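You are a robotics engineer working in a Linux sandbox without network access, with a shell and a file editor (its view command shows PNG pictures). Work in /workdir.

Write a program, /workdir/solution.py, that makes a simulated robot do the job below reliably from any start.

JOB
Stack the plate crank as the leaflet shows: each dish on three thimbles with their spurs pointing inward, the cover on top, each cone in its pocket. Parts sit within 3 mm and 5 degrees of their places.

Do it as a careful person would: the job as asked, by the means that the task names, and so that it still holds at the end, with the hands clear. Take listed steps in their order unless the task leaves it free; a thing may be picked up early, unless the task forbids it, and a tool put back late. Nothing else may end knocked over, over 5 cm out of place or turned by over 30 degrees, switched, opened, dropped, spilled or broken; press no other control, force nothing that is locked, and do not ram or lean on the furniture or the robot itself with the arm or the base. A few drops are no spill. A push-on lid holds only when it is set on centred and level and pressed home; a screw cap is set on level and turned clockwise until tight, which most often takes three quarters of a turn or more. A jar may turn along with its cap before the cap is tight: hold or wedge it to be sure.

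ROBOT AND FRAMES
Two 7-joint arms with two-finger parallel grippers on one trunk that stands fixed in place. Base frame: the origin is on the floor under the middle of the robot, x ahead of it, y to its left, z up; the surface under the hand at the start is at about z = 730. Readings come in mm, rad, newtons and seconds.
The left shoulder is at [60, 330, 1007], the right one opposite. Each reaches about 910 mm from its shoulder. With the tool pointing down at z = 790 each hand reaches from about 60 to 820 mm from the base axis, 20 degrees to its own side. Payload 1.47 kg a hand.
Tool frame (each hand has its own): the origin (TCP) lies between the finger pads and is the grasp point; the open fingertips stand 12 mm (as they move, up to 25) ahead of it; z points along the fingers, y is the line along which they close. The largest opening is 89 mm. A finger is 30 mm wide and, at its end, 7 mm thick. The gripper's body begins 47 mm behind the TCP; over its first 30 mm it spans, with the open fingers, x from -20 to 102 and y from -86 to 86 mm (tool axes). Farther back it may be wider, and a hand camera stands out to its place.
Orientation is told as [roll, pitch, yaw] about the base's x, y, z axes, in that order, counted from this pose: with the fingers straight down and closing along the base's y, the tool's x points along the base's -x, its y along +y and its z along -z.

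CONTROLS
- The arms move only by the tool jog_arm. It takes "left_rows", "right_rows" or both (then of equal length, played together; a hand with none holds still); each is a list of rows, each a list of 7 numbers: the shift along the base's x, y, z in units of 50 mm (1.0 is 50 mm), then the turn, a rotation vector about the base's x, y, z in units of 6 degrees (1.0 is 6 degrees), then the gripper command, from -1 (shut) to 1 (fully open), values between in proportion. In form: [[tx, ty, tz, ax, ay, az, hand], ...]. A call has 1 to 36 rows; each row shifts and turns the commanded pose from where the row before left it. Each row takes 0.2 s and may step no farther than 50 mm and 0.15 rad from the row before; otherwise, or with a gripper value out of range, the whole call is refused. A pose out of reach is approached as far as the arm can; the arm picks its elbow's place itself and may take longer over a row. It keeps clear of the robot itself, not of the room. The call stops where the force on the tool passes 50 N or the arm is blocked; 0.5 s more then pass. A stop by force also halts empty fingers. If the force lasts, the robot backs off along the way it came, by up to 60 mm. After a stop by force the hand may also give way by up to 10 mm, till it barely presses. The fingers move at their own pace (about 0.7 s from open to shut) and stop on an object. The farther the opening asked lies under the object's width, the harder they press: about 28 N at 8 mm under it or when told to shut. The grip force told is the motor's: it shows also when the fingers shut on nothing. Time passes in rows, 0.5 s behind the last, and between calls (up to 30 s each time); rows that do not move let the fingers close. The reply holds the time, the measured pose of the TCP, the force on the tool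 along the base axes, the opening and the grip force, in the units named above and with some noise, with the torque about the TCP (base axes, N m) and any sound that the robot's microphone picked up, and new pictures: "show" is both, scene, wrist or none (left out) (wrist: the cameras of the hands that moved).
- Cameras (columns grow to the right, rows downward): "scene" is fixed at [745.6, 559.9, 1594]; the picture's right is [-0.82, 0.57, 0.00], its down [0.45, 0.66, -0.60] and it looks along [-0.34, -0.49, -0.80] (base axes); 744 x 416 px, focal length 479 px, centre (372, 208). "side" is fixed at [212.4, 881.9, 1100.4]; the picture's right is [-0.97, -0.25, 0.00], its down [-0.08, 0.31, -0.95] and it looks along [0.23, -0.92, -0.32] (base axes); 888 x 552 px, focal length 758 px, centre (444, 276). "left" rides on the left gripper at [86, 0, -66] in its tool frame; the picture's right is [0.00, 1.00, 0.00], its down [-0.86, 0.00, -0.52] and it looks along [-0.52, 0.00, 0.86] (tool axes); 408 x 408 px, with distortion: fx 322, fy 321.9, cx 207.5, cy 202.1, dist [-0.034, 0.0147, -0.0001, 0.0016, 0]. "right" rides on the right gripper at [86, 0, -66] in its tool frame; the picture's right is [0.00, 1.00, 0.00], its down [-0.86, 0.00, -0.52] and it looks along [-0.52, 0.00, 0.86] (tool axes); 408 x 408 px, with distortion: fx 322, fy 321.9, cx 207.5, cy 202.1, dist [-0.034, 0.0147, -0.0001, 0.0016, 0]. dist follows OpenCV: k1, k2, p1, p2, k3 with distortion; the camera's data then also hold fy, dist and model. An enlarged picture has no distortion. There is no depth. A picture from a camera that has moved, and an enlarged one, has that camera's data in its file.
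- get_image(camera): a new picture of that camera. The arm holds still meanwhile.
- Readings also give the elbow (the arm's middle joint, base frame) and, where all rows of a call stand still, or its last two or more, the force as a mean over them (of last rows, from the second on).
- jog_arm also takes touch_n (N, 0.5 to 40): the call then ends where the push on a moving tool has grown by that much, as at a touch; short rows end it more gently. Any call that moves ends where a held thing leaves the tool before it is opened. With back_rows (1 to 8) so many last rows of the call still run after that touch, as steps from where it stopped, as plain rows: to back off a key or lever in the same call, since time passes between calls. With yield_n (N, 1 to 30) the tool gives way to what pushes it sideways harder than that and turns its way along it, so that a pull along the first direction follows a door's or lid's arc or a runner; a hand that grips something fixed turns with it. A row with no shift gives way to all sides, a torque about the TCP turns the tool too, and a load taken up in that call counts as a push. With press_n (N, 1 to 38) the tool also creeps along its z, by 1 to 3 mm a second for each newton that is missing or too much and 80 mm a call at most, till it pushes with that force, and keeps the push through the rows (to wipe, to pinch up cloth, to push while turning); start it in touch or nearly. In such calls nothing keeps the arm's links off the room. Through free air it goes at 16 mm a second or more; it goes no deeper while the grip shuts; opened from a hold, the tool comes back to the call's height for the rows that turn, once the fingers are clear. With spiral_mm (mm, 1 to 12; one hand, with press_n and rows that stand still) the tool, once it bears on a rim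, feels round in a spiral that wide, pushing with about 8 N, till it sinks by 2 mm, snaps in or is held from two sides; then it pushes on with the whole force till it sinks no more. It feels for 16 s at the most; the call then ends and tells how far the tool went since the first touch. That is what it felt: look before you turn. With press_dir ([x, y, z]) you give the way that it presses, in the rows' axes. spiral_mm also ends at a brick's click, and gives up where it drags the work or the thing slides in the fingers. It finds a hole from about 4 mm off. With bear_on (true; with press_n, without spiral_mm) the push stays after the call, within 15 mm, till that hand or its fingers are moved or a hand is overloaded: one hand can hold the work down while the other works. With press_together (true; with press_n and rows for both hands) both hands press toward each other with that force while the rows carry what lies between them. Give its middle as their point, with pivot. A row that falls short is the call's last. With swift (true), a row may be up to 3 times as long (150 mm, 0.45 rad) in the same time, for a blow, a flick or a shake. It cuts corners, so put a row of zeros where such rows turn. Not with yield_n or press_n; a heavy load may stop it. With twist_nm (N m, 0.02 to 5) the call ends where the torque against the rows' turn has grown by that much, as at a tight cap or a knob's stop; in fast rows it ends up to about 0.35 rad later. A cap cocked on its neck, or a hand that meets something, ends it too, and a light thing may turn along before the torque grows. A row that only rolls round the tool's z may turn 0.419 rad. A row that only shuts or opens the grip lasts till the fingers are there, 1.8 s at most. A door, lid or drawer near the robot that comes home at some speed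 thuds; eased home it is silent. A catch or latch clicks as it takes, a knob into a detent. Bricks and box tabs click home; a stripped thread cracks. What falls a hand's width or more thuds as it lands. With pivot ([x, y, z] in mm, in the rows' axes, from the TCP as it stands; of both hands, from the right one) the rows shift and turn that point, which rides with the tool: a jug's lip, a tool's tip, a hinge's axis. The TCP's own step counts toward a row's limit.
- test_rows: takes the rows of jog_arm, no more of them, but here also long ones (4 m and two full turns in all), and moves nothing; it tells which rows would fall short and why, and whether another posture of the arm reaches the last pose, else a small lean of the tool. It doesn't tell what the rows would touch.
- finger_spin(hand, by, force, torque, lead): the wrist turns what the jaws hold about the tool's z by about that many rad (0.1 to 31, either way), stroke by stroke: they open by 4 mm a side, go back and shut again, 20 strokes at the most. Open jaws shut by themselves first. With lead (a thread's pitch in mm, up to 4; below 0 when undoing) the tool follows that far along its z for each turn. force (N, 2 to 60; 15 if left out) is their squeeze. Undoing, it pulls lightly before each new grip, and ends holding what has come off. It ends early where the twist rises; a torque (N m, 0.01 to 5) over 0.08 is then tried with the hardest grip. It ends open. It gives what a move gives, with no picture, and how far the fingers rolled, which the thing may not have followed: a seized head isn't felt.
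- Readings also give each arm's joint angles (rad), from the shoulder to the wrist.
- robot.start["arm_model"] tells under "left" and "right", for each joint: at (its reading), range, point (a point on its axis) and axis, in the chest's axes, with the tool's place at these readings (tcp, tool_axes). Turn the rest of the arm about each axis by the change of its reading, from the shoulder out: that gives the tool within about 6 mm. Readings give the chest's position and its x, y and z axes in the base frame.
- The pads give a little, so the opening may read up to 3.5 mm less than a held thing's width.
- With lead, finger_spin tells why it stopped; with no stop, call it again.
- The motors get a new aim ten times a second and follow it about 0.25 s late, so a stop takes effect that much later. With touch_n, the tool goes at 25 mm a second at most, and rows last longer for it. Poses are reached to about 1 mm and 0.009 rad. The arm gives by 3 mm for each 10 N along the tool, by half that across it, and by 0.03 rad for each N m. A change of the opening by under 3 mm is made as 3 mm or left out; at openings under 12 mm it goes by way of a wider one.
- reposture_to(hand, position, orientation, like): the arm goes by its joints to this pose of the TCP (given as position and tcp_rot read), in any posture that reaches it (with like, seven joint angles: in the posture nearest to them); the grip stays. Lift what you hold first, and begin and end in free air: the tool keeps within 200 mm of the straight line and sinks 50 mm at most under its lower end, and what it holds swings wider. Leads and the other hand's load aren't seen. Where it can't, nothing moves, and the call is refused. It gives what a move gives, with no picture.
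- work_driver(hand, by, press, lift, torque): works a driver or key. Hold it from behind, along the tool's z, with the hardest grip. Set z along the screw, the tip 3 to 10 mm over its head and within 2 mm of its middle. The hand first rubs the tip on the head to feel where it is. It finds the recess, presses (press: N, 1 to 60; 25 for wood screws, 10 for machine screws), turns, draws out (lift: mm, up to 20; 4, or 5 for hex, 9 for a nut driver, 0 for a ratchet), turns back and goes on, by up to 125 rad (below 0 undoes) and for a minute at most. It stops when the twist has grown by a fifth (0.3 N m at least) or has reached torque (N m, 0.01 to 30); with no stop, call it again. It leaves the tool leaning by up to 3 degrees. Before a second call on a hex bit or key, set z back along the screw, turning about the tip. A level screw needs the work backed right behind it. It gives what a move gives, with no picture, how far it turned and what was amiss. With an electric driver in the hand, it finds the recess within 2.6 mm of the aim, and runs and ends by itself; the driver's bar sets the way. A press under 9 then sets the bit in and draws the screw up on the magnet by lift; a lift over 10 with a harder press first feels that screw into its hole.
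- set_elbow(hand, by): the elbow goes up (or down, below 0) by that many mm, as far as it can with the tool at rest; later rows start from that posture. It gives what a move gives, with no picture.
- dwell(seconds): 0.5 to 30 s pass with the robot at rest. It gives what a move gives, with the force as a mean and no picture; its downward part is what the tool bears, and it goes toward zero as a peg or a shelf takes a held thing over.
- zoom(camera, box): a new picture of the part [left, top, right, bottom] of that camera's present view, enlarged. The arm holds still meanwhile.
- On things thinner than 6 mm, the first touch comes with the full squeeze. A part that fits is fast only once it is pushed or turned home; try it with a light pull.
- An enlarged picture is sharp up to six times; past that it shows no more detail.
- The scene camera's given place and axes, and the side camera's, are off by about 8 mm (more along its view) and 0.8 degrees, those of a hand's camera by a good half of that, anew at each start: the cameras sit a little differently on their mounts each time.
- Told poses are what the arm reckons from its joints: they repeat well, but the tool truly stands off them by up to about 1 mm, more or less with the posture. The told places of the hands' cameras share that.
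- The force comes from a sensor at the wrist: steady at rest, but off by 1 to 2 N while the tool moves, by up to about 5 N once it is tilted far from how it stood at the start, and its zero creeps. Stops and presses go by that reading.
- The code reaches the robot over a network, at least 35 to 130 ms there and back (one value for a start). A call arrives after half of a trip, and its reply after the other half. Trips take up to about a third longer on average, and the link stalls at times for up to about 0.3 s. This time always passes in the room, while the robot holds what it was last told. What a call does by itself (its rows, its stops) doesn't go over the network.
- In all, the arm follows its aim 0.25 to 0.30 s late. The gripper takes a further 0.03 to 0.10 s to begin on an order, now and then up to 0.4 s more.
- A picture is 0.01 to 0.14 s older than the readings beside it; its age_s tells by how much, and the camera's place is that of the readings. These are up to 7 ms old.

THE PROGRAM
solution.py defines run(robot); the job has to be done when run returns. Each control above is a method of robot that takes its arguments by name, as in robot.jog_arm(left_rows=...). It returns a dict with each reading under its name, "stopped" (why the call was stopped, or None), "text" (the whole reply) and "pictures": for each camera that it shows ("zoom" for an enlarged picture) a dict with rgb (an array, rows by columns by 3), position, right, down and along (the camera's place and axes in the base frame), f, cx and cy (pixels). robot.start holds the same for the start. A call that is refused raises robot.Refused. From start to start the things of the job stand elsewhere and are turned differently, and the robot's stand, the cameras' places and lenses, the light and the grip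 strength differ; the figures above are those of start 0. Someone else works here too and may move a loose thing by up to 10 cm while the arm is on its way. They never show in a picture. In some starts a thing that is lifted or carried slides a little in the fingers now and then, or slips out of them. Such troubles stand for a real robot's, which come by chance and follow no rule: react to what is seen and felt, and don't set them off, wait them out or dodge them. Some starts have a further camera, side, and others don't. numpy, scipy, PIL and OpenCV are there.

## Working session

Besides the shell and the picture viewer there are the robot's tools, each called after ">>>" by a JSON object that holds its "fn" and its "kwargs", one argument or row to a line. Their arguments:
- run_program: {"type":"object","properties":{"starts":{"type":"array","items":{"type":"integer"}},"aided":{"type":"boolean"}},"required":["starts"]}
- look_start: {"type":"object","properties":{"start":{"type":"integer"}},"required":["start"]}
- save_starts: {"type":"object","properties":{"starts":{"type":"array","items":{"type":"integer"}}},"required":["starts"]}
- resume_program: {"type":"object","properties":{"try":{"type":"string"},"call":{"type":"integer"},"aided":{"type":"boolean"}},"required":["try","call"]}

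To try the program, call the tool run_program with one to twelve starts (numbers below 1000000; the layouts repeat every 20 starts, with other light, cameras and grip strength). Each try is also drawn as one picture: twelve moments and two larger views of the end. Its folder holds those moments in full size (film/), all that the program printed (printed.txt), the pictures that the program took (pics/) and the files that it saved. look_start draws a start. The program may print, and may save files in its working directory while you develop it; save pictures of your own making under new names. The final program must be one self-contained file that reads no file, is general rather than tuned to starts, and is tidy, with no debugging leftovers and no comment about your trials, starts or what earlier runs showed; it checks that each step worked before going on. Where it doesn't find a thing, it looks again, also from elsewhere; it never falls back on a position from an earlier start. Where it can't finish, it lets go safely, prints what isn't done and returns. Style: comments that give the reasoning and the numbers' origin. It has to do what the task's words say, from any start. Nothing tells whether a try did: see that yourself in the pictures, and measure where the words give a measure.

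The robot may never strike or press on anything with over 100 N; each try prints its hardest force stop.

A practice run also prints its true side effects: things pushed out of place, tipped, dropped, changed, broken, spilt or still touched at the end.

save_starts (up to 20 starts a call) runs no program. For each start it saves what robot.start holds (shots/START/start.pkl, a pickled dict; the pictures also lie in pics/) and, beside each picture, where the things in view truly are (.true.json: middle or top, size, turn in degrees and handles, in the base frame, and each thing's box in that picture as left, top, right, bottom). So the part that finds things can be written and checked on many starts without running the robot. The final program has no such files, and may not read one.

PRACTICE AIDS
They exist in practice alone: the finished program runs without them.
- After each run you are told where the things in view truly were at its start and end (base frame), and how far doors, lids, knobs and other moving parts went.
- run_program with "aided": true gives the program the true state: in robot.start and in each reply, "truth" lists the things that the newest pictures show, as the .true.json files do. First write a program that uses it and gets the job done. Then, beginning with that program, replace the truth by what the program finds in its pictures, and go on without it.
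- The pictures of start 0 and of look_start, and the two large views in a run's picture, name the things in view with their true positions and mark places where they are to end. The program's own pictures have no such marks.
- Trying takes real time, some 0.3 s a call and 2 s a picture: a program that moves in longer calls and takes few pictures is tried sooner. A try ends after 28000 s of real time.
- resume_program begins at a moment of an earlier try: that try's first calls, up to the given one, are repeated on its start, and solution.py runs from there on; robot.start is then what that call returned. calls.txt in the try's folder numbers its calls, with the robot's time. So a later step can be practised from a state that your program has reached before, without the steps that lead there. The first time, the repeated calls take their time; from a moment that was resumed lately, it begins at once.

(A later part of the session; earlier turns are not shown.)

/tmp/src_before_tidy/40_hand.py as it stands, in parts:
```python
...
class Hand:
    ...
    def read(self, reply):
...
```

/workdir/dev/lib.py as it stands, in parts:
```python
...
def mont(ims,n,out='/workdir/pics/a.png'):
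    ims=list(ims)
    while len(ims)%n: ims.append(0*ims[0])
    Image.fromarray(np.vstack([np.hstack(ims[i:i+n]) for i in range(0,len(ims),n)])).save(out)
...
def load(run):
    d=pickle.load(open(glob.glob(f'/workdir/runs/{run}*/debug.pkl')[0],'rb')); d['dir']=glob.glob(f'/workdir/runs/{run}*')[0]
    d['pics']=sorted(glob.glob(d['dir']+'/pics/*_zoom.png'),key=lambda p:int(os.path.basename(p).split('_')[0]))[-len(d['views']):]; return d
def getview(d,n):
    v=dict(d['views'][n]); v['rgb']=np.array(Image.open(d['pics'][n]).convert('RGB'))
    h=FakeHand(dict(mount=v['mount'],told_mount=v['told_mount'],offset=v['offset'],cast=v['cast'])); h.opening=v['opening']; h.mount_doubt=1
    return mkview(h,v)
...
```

>>> {"fn": "run_program", "kwargs": {
  "starts": [0,3,8],
  "aided": true
}}

```text
start 0: the program ran to its end; ended at 560 s after 314 calls; force stops 0; side effects: none; picture: runs/029_start0/film.png
truly, at the start (base frame, mm): crank base middle [467.0, -35.0, 754.0], turned -90.0 degrees; kiln thimble middle [376.0, -196.0, 761.0], turned 95.0 degrees; kiln thimble middle [453.0, -201.0, 761.0], turned 132.0 degrees; kiln thimble middle [541.0, -159.0, 761.0], turned 118.0 degrees; glazed dish middle [379.0, 321.0, 750.0], turned -54.0 degrees; kiln thimble middle [352.0, -288.0, 761.0], turned 169.0 degrees; kiln thimble middle [592.0, -228.0, 761.0], turned -114.0 degrees; kiln thimble middle [469.0, -285.0, 761.0], turned 169.0 degrees; glazed dish middle [515.0, 155.0, 750.0], turned -90.0 degrees; kiln thimble middle [589.0, -347.0, 761.0], turned 171.0 degrees; kiln thimble middle [674.0, -373.0, 761.0], turned -115.0 degrees; kiln thimble middle [654.0, -290.0, 761.0], turned 19.0 degrees; glazed dish middle [390.0, 155.0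, 750.0], turned -90.0 degrees; kiln thimble middle [467.0, -356.0, 761.0], turned 71.0 degrees; kiln thimble middle [452.0, -415.0, 761.0], turned 115.0 degrees; kiln thimble middle [403.0, -295.0, 761.0], turned 171.0 degrees
truly, at the end (base frame, mm): crank base middle [462.0, -37.0, 754.0], turned -91.0 degrees; kiln thimble middle [376.0, -196.0, 761.0], turned 95.0 degrees; kiln thimble middle [453.0, -201.0, 761.0], turned 132.0 degrees; kiln thimble middle [452.0, -79.0, 777.0], turned -31.0 degrees; glazed dish middle [379.0, 321.0, 750.0], turned -54.0 degrees; kiln thimble middle [352.0, -288.0, 761.0], turned 169.0 degrees; kiln thimble middle [592.0, -228.0, 761.0], turned -114.0 degrees; kiln thimble middle [469.0, -285.0, 761.0], turned 169.0 degrees; glazed dish middle [515.0, 155.0, 750.0], turned -90.0 degrees; kiln thimble middle [589.0, -347.0, 761.0], turned 171.0 degrees; kiln thimble middle [674.0, -373.0, 761.0], turned -115.0 degrees; kiln thimble middle [654.0, -290.0, 761.0], turned 19.0 degrees; glazed dish middle [390.0, 155.0, 750.0], turned -90.0 degrees; kiln thimble middle [467.0, -356.0, 761.0], turned 71.0 degrees; kiln thimble middle [452.0, -415.0, 761.0], turned 115.0 degrees; kiln thimble middle [403.0, -295.0, 761.0], turned 171.0 degrees
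[85] Trying again: caught on purpose.
[123] Trying again: slipped on purpose.
[162] Trying again: slipped on purpose.
[181] Trying again: caught on purpose.
[218] Trying again: dropped on purpose.
[282] Trying again: slipped on purpose.
[312] The crank is stacked.

start 3: the program ran to its end; ended at 517 s after 286 calls; force stops 0; side effects: none; picture: runs/029_start3/film.png
truly, at the start (base frame, mm): crank base middle [454.0, -104.0, 754.0], turned -7.0 degrees; kiln thimble middle [355.0, -343.0, 761.0], turned 145.0 degrees; kiln thimble middle [374.0, -284.0, 761.0], turned 82.0 degrees; kiln thimble middle [597.0, -171.0, 761.0], turned -117.0 degrees; glazed dish middle [382.0, 233.0, 750.0], turned 90.0 degrees; kiln thimble middle [406.0, -359.0, 761.0], turned -7.0 degrees; kiln thimble middle [476.0, -363.0, 761.0], turned 12.0 degrees; kiln thimble middle [535.0, -302.0, 761.0], turned 143.0 degrees; glazed dish middle [524.0, 59.0, 750.0], turned -91.0 degrees; kiln thimble middle [374.0, -436.0, 761.0], turned 116.0 degrees; kiln thimble middle [506.0, -439.0, 761.0], turned 172.0 degrees; kiln thimble middle [627.0, -540.0, 761.0], turned 152.0 degrees; glazed dish middle [399.0, 62.0, 750.0], turned -91.0 degrees; kiln thimble middle [556.0, -435.0, 761.0], turned 161.0 degrees; kiln thimble middle [662.0, -460.0, 761.0], turned -104.0 degrees; kiln thimble middle [340.0, -515.0, 761.0], turned 163.0 degrees
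truly, at the end (base frame, mm): crank base middle [454.0, -104.0, 754.0], turned -7.0 degrees; kiln thimble middle [355.0, -343.0, 761.0], turned 145.0 degrees; kiln thimble middle [374.0, -284.0, 761.0], turned 82.0 degrees; kiln thimble middle [495.0, -120.0, 777.0], turned 52.0 degrees; glazed dish middle [382.0, 233.0, 750.0], turned 90.0 degrees; kiln thimble middle [406.0, -359.0, 761.0], turned -7.0 degrees; kiln thimble middle [476.0, -363.0, 761.0], turned 12.0 degrees; kiln thimble middle [535.0, -302.0, 761.0], turned 143.0 degrees; glazed dish middle [524.0, 59.0, 750.0], turned -91.0 degrees; kiln thimble middle [374.0, -436.0, 761.0], turned 116.0 degrees; kiln thimble middle [506.0, -439.0, 761.0], turned 172.0 degrees; kiln thimble middle [627.0, -540.0, 761.0], turned 152.0 degrees; glazed dish middle [399.0, 62.0, 750.0], turned -91.0 degrees; kiln thimble middle [556.0, -435.0, 761.0], turned 161.0 degrees; kiln thimble middle [662.0, -460.0, 761.0], turned -104.0 degrees; kiln thimble middle [340.0, -515.0, 761.0], turned 163.0 degrees
[90] Trying again: caught on purpose.
[130] Trying again: slipped on purpose.
[188] Trying again: the orange cone isn't where it was seen.
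[283] Stopping: no orange cone can be found. Not done: orange cone, yellow cone, purple cone

start 8: the program ran to its end; ended at 454 s after 263 calls; force stops 0; side effects: none; picture: runs/029_start8/film.png
truly, at the start (base frame, mm): crank base middle [496.0, -13.0, 754.0], turned 92.0 degrees; kiln thimble middle [426.0, -196.0, 761.0], turned 95.0 degrees; kiln thimble middle [501.0, -169.0, 761.0], turned -69.0 degrees; kiln thimble middle [598.0, -173.0, 761.0], turned 144.0 degrees; glazed dish middle [427.0, 309.0, 750.0], turned -82.0 degrees; kiln thimble middle [426.0, -269.0, 761.0], turned 106.0 degrees; kiln thimble middle [505.0, -274.0, 761.0], turned 143.0 degrees; kiln thimble middle [644.0, -72.0, 761.0], turned 179.0 degrees; glazed dish middle [679.0, 144.0, 750.0], turned -5.0 degrees; kiln thimble middle [385.0, -348.0, 761.0], turned 35.0 degrees; kiln thimble middle [486.0, -336.0, 761.0], turned 167.0 degrees; kiln thimble middle [697.0, -444.0, 761.0], turned 123.0 degrees; glazed dish middle [440.0, 155.0, 750.0], turned -90.0 degrees; kiln thimble middle [623.0, -359.0, 761.0], turned -6.0 degrees; kiln thimble middle [720.0, -292.0, 761.0], turned -70.0 degrees; kiln thimble middle [523.0, -442.0, 761.0], turned 128.0 degrees
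truly, at the end (base frame, mm): crank base middle [515.0, -67.0, 754.0], turned 94.0 degrees; kiln thimble middle [426.0, -196.0, 761.0], turned 95.0 degrees; kiln thimble middle [544.0, 108.0, 761.0], turned 143.0 degrees; kiln thimble middle [522.0, -24.0, 777.0], turned 153.0 degrees; glazed dish middle [427.0, 309.0, 750.0], turned -82.0 degrees; kiln thimble middle [426.0, -269.0, 761.0], turned 106.0 degrees; kiln thimble middle [505.0, -274.0, 761.0], turned 143.0 degrees; kiln thimble middle [644.0, -72.0, 761.0], turned 179.0 degrees; glazed dish middle [679.0, 144.0, 750.0], turned -5.0 degrees; kiln thimble middle [385.0, -348.0, 761.0], turned 35.0 degrees; kiln thimble middle [486.0, -336.0, 761.0], turned 167.0 degrees; kiln thimble middle [697.0, -444.0, 761.0], turned 123.0 degrees; glazed dish middle [440.0, 155.0, 750.0], turned -90.0 degrees; kiln thimble middle [623.0, -359.0, 761.0], turned -6.0 degrees; kiln thimble middle [720.0, -292.0, 761.0], turned -70.0 degrees; kiln thimble middle [523.0, -442.0, 761.0], turned 128.0 degrees
[37] Looking again: the views of the base disagree.
[112] Trying again: caught on purpose.
[151] Trying again: slipped on purpose.
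[260] Stopping: no orange cone can be found. Not done: orange cone, yellow cone, purple cone
```

```bash
cd /workdir && for s in 0 3 8; do echo "== $s"; grep -E "look_for|stock|!!|SPIRAL|sight.*cone" runs/029_start$s/debug.txt | sed -E 's/(blue|green|pink|white) dish \[[^]]*\],? ?//g; s/cover \[[^]]*\]( t[0-9]+)?,? ?//; s/thimble \[[^]]*74[0-3]\.\],? ?//g; s/ +/ /g' | cut -c1-150 | sed -n 3,16p; done; python3 - <<'E'
import sys,re; sys.argv=['x']
exec(open('/workdir/dev/lib.py').read())
ims=[]
for run in ('029_start0','029_start3','029_start8'):
    d=load(run); n=[l[1] for l in d['log'] if l[0]=='look_for'][0]
    for k in (n,n+1): ims.append(cv2.resize(getview(d,k).rgb,(340,340),interpolation=cv2.INTER_AREA))
mont([ims[i] for i in (0,2,4,1,3,5)],3)
E
```

```text
== 0
[112 190s] sight v23 orange cone q0.84 (544.1,-370.4,741.8) y-25.4 t0.1 d(-0.4,0.0,-0.2|0.0,-0.1,0.6) n18
[123 210s] !! Trying again: slipped on purpose.
[133 224s] sight v25 orange cone q0.77 (550.5,-159.6,741.6) y179.8 t0.1 d(-0.2,-0.6,-0.4|-0.1,0.1,-0.2) n18
[151 248s] sight v28 yellow cone q0.82 (593.8,-421.2,741.9) y161.1 t0.1 d(-0.8,-0.2,-0.1|-0.0,0.0,0.2) n18
[162 264s] !! Trying again: slipped on purpose.
[172 285s] sight v30 yellow cone q0.79 (551.8,-159.0,741.8) y179.6 t0.1 d(1.1,0.0,-0.2|0.1,0.1,-0.4) n18
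[181 297s] !! Trying again: caught on purpose.
[191 316s] sight v31 yellow cone q0.85 (550.9,-158.7,742.2) y-149.9 t0.1 d(0.2,0.3,0.2|-0.0,-0.1,0.1) n18
[210 341s] sight v34 purple cone q0.80 (660.7,-131.8,741.8) y114.4 t0.1 d(-0.6,-0.2,-0.2|-0.1,0.0,-0.9) n18
[218 353s] !! Trying again: dropped on purpose.
[227 362s] stock 3s purple cone [ 632. -116. 750.] t90, 
[234 399s] sight v38 purple cone q0.73 (631.6,-116.5,750.0) y-71.9 t89.0 d(-0.1,-0.3,-0.1|-1.0,-0.4,0.2) n25
[254 445s] sight v40 purple cone q0.80 (600.1,-105.9,748.6) y-107.7 t88.4 d(-0.6,-0.4,-1.4|-1.6,0.5,-0.3) n25
[271 477s] sight v42 purple cone q0.78 (600.1,-132.3,741.8) y-64.4 t0.2 d(-0.6,1.7,-0.2|-0.2,0.0,-4.4) n18
== 3
[119 190s] sight v23 orange cone q0.75 (434.8,-422.0,742.0) y-167.0 t0.1 d(0.6,-1.1,0.0|-0.1,0.1,-2.6) n18
[130 206s] !! Trying again: slipped on purpose.
[136 219s] look_for v25 orange cone q0.35 (400.8,-167.5,751.0) y-95.8 t1.5 d(-0.4,0.5,-7.0|-0.8,-1.2,1.8) n18
[144 230s] stock 2s yellow cone [ 583. -487. 742.], purple cone [ 599. -282. 742.], 
[172 263s] stock 26s purple cone [ 599. -282. 742.], yellow cone [ 582. -487. 743.], orange cone [ 409. -146. 767.] t87, 
[180 308s] sight v40 orange cone q0.31 (415.4,-146.0,770.1) y73.7 t101.7 d(6.6,-0.4,2.8|-58.7,23.7,4.9) n25
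[188 317s] stock 2s purple cone [ 599. -282. 742.], yellow cone [ 582. -487. 743.], 
[188 317s] !! Trying again: the orange cone isn't where it was seen.
[219 358s] stock 26s yellow cone [ 582. -486. 743.], purple cone [ 599. -282. 742.], 
[252 426s] stock 25s purple cone [ 598. -283. 742.], yellow cone [ 582. -487. 742.], 
[283 487s] stock 26s yellow cone [ 582. -486. 742.], purple cone [ 597. -282. 742.], 
[283 487s] !! Stopping: no orange cone can be found. Not done: orange cone, yellow cone, purple cone
== 8
[112 176s] !! Trying again: caught on purpose.
[141 222s] sight v30 orange cone q0.80 (563.3,-357.0,741.8) y-62.4 t0.1 d(-1.1,0.8,-0.2|0.1,-0.0,-2.0) n18
[151 235s] !! Trying again: slipped on purpose.
[158 249s] look_for v32 orange cone q0.21 (590.9,-106.2,761.5) y2.4 t3.3 d(2.2,-0.0,3.5|-1.3,3.0,-1.1) n18
[166 259s] stock 2s yellow cone [ 507. -391. 742.], 
[193 291s] stock 28s yellow cone [ 507. -391. 742.], purple cone [ 742. -356. 747.] t85, 
[225 356s] stock 28s yellow cone [ 506. -391. 742.], purple cone [ 740. -356. 754.] t86, 
[260 422s] stock 27s yellow cone [ 506. -391. 742.], purple cone [ 738. -361. 748.] t90, 
[260 422s] !! Stopping: no orange cone can be found. Not done: orange cone, yellow cone, purple coneTraceback (most recent call last):
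  File "<stdin>", line 5, in <module>
IndexError: list index out of range
```

View /workdir/pics/a.png

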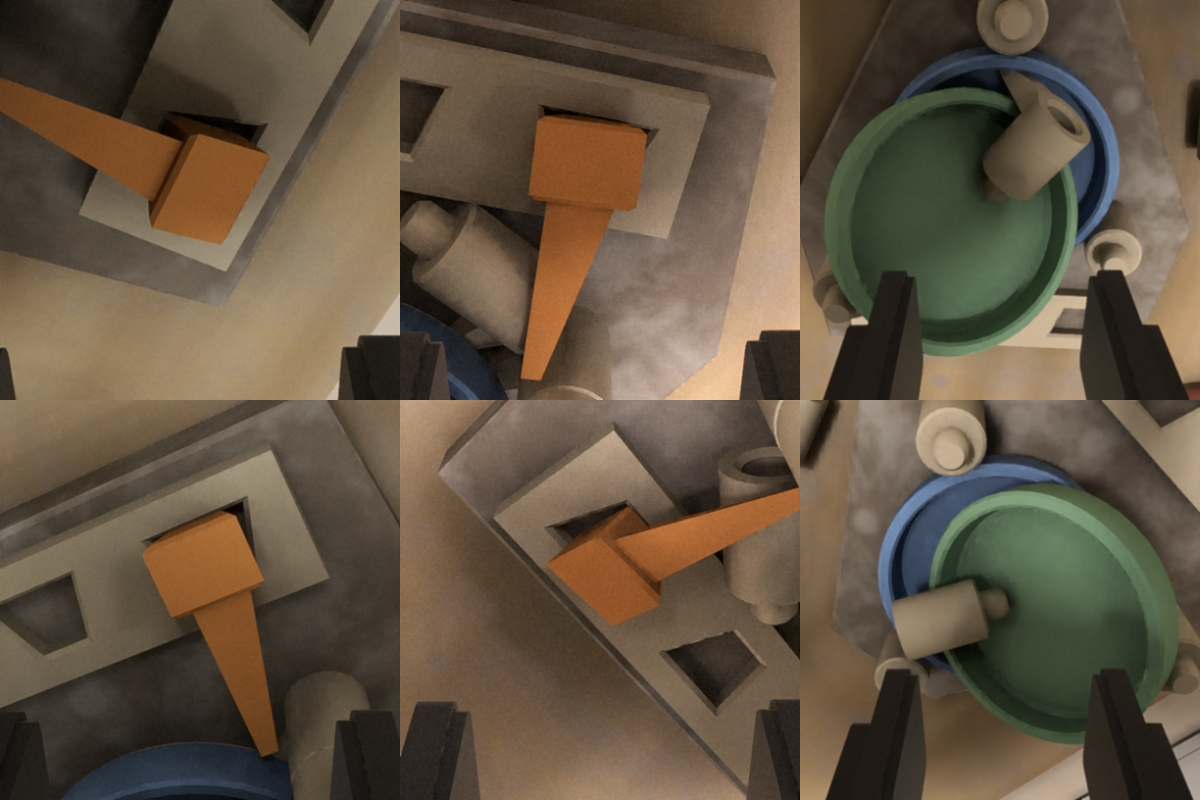

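```bash
cd /workdir && python3 - <<'E'
import sys,re; sys.argv=['x']
exec(open('/workdir/dev/lib.py').read())
ims=[]
for run in ('029_start3','029_start8'):
    d=load(run); n=[l[1] for l in d['log'] if l[0]=='look_for'][0]
    for k in (n,n+1): ims.append(cv2.resize(getview(d,k).rgb,(320,320),interpolation=cv2.INTER_AREA))
mont(ims,4)
E
```

```text
(no output)
```

View /workdir/pics/a.png

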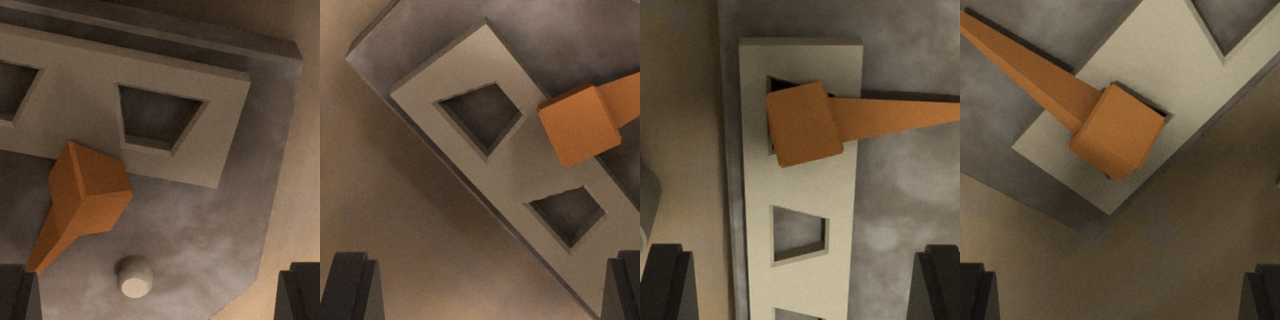

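```bash
cd /workdir && grep -c SPIRAL runs/02[6-9]_*/debug.txt | tr '\n' ' ' | sed 's/runs\///g; s/\/debug.txt//g'; echo; grep -E "measure_stack|feel|SPIRAL|!!|fingers" runs/029_start0/debug.txt | awk -F'[][ ]' '$2>=118' | cut -c1-150 | grep -E "measure_stack|!!|SPIRAL|feel True" | head -50
```

```text
026_start60:0 026_start61:3 026_start62:0 026_start63:0 026_start65:0 026_start68:1 026_start69:0 026_start70:1 026_start88:0 026_start89:0 027_start0:0 027_start3:1 027_start7:0 028_start0:0 028_start3:0 028_start7:0 029_start0:1 029_start3:0 029_start8:0 
[120 206s]   measure_stack v24 base q0.67 L809 (480.9,-34.4,742.4) y-179.8 t0.0 d(-0.0,0.3,0.4|-0.0,-0.0,0.1)
[120 206s]   measure_stack v24 base q0.67 L809 (480.9,-34.4,742.4) y-179.8 t0.0 d(-0.0,0.3,0.4|-0.0,-0.0,0.1)
[120 206s]   measure_stack v24 base q0.67 L809 (480.9,-34.4,742.4) y-179.8 t0.0 d(0.0,-0.0,0.0|-0.0,-0.0,0.0)
[123 210s] !! Trying again: slipped on purpose.
[127 217s]   feel True d(-0.5,0.2,36.6|0.0,-0.2,0.1) [0.3 0.3 0.6] 5.2
[141 235s]   measure_stack v26 base q0.70 L835 (480.6,-34.5,741.3) y-179.9 t0.0 d(-0.3,0.2,-0.7|0.0,-0.0,0.0)
[141 235s]   measure_stack v26 base q0.69 L836 (480.6,-34.5,741.3) y-179.9 t0.0 d(-0.3,0.2,-0.7|0.0,-0.0,0.0)
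[141 235s]   measure_stack v26 base q0.70 L836 (480.6,-34.5,741.2) y-179.9 t0.0 d(-0.0,-0.0,-0.1|0.0,-0.0,0.0)
[143 239s]   feel True d(0.3,0.0,4.0|0.1,0.3,-0.1) [0.  0.3 0.1] 20.8
[146 242s]   measure_stack v27 base q0.76 L485 (480.7,-34.2,741.5) y-179.8 t0.0 d(-0.2,0.4,-0.5|0.0,-0.0,0.1)
[146 242s]   measure_stack v27 base q0.76 L484 (480.7,-34.2,741.5) y-179.8 t0.0 d(-0.2,0.4,-0.5|0.0,-0.0,0.1)
[146 242s]   measure_stack v27 base q0.76 L485 (480.7,-34.2,741.3) y-179.8 t0.0 d(-0.1,0.0,-0.1|0.0,-0.0,0.0)
[159 260s]   measure_stack v29 base q0.68 L879 (480.7,-34.3,742.1) y-179.8 t0.0 d(-0.2,0.4,0.1|-0.0,-0.0,0.1)
[159 260s]   measure_stack v29 base q0.68 L879 (480.7,-34.2,742.1) y-179.8 t0.0 d(-0.2,0.4,0.1|-0.0,-0.0,0.1)
[159 260s]   measure_stack v29 base q0.68 L879 (480.7,-34.2,742.1) y-179.8 t0.0 d(0.0,0.0,0.0|-0.0,-0.0,0.0)
[162 264s] !! Trying again: slipped on purpose.
[166 274s]   feel True d(0.6,-0.2,23.4|0.0,0.1,-0.1) [0.  0.5 0.1] 8.0
[181 297s] !! Trying again: caught on purpose.
[185 305s]   feel True d(0.1,0.5,24.5|0.0,0.0,0.1) [0.  0.3 0.3] 7.6
[199 327s]   measure_stack v32 base q0.70 L876 (480.9,-34.1,742.2) y-179.9 t0.0 d(-0.0,0.5,0.2|-0.0,-0.0,0.0)
[199 327s]   measure_stack v32 base q0.70 L876 (480.9,-34.1,742.2) y-179.9 t0.0 d(-0.0,0.5,0.2|-0.0,-0.0,0.0)
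[199 327s]   measure_stack v32 base q0.70 L876 (480.9,-34.1,742.2) y-179.9 t0.0 d(0.0,-0.0,0.0|-0.0,-0.0,0.0)
[201 331s]   feel True d(-0.1,-0.3,6.4|-0.1,0.2,-0.1) [-0.3  0.4 -0.4] 15.9
[202 333s]   feel True d(0.1,-0.4,4.1|-0.1,0.2,-0.1) [-0.4  0.1  0.6] 15.9
[205 335s]   measure_stack v33 base q0.82 L532 (480.6,-34.2,742.2) y-179.9 t0.0 d(-0.3,0.4,0.2|-0.0,0.0,-0.0)
[205 335s]   measure_stack v33 base q0.82 L532 (480.6,-34.2,742.3) y-179.9 t0.0 d(-0.3,0.5,0.3|-0.0,0.0,-0.0)
[205 335s]   measure_stack v33 base q0.82 L533 (480.6,-34.2,742.3) y-179.9 t0.0 d(0.0,0.0,0.0|-0.0,-0.0,-0.0)
[218 353s] !! Trying again: dropped on purpose.
[279 491s]   measure_stack v43 base q0.69 L927 (480.9,-34.7,742.3) y-180.0 t0.1 d(0.0,-0.1,0.3|0.0,-0.0,-0.1)
[279 491s]   measure_stack v43 base q0.69 L927 (480.9,-34.7,742.3) y-180.0 t0.1 d(0.0,-0.1,0.3|0.0,-0.0,-0.1)
[279 491s]   measure_stack v43 base q0.69 L927 (480.9,-34.7,742.3) y-180.0 t0.1 d(0.0,0.0,0.0|0.0,-0.0,-0.0)
[282 495s] !! Trying again: slipped on purpose.
[286 507s]   feel True d(0.8,0.3,37.5|-0.2,-0.2,-0.2) [0.2 0.5 0.1] 6.0
[305 537s]   measure_stack v46 base q0.68 L805 (481.1,-34.3,742.4) y179.9 t0.0 d(0.2,0.4,0.4|-0.0,0.0,-0.2)
[305 537s]   measure_stack v46 base q0.67 L805 (481.1,-34.3,742.4) y179.9 t0.0 d(0.2,0.4,0.4|-0.0,0.0,-0.2)
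[305 537s]   measure_stack v46 base q0.67 L805 (481.1,-34.2,742.4) y179.8 t0.0 d(-0.0,0.0,0.0|0.0,0.0,-0.0)
[307 541s]   feel True d(-0.4,-0.6,6.2|-0.1,-0.0,-0.3) [ 0.1 -0.1  0.2] 15.9
[308 542s]   feel True d(-0.5,-0.8,7.4|-0.1,-0.0,0.1) [-0.3 -0.1  0.3] 15.9
[309 552s] SPIRAL ] right joints allow a turn about the tool's z of: [4.712, -2.269] the right tool went since the first touch: [-4.7, -1.8, -3.9] che
[312 554s]   measure_stack v47 base q0.27 L412 (480.7,-35.6,742.1) y179.8 t0.0 d(-0.2,-1.0,0.1|-0.0,0.0,-0.3)
[312 554s]   measure_stack v47 base q0.63 L477 (476.7,-36.5,742.4) y178.9 t0.0 d(-4.2,-1.9,0.4|-0.0,0.0,-1.2)
[312 554s]   measure_stack v47 base q0.63 L480 (476.7,-36.4,742.4) y178.9 t0.1 d(-0.0,0.1,0.0|0.0,0.0,0.0)
[312 554s] !! The crank is stacked.
```

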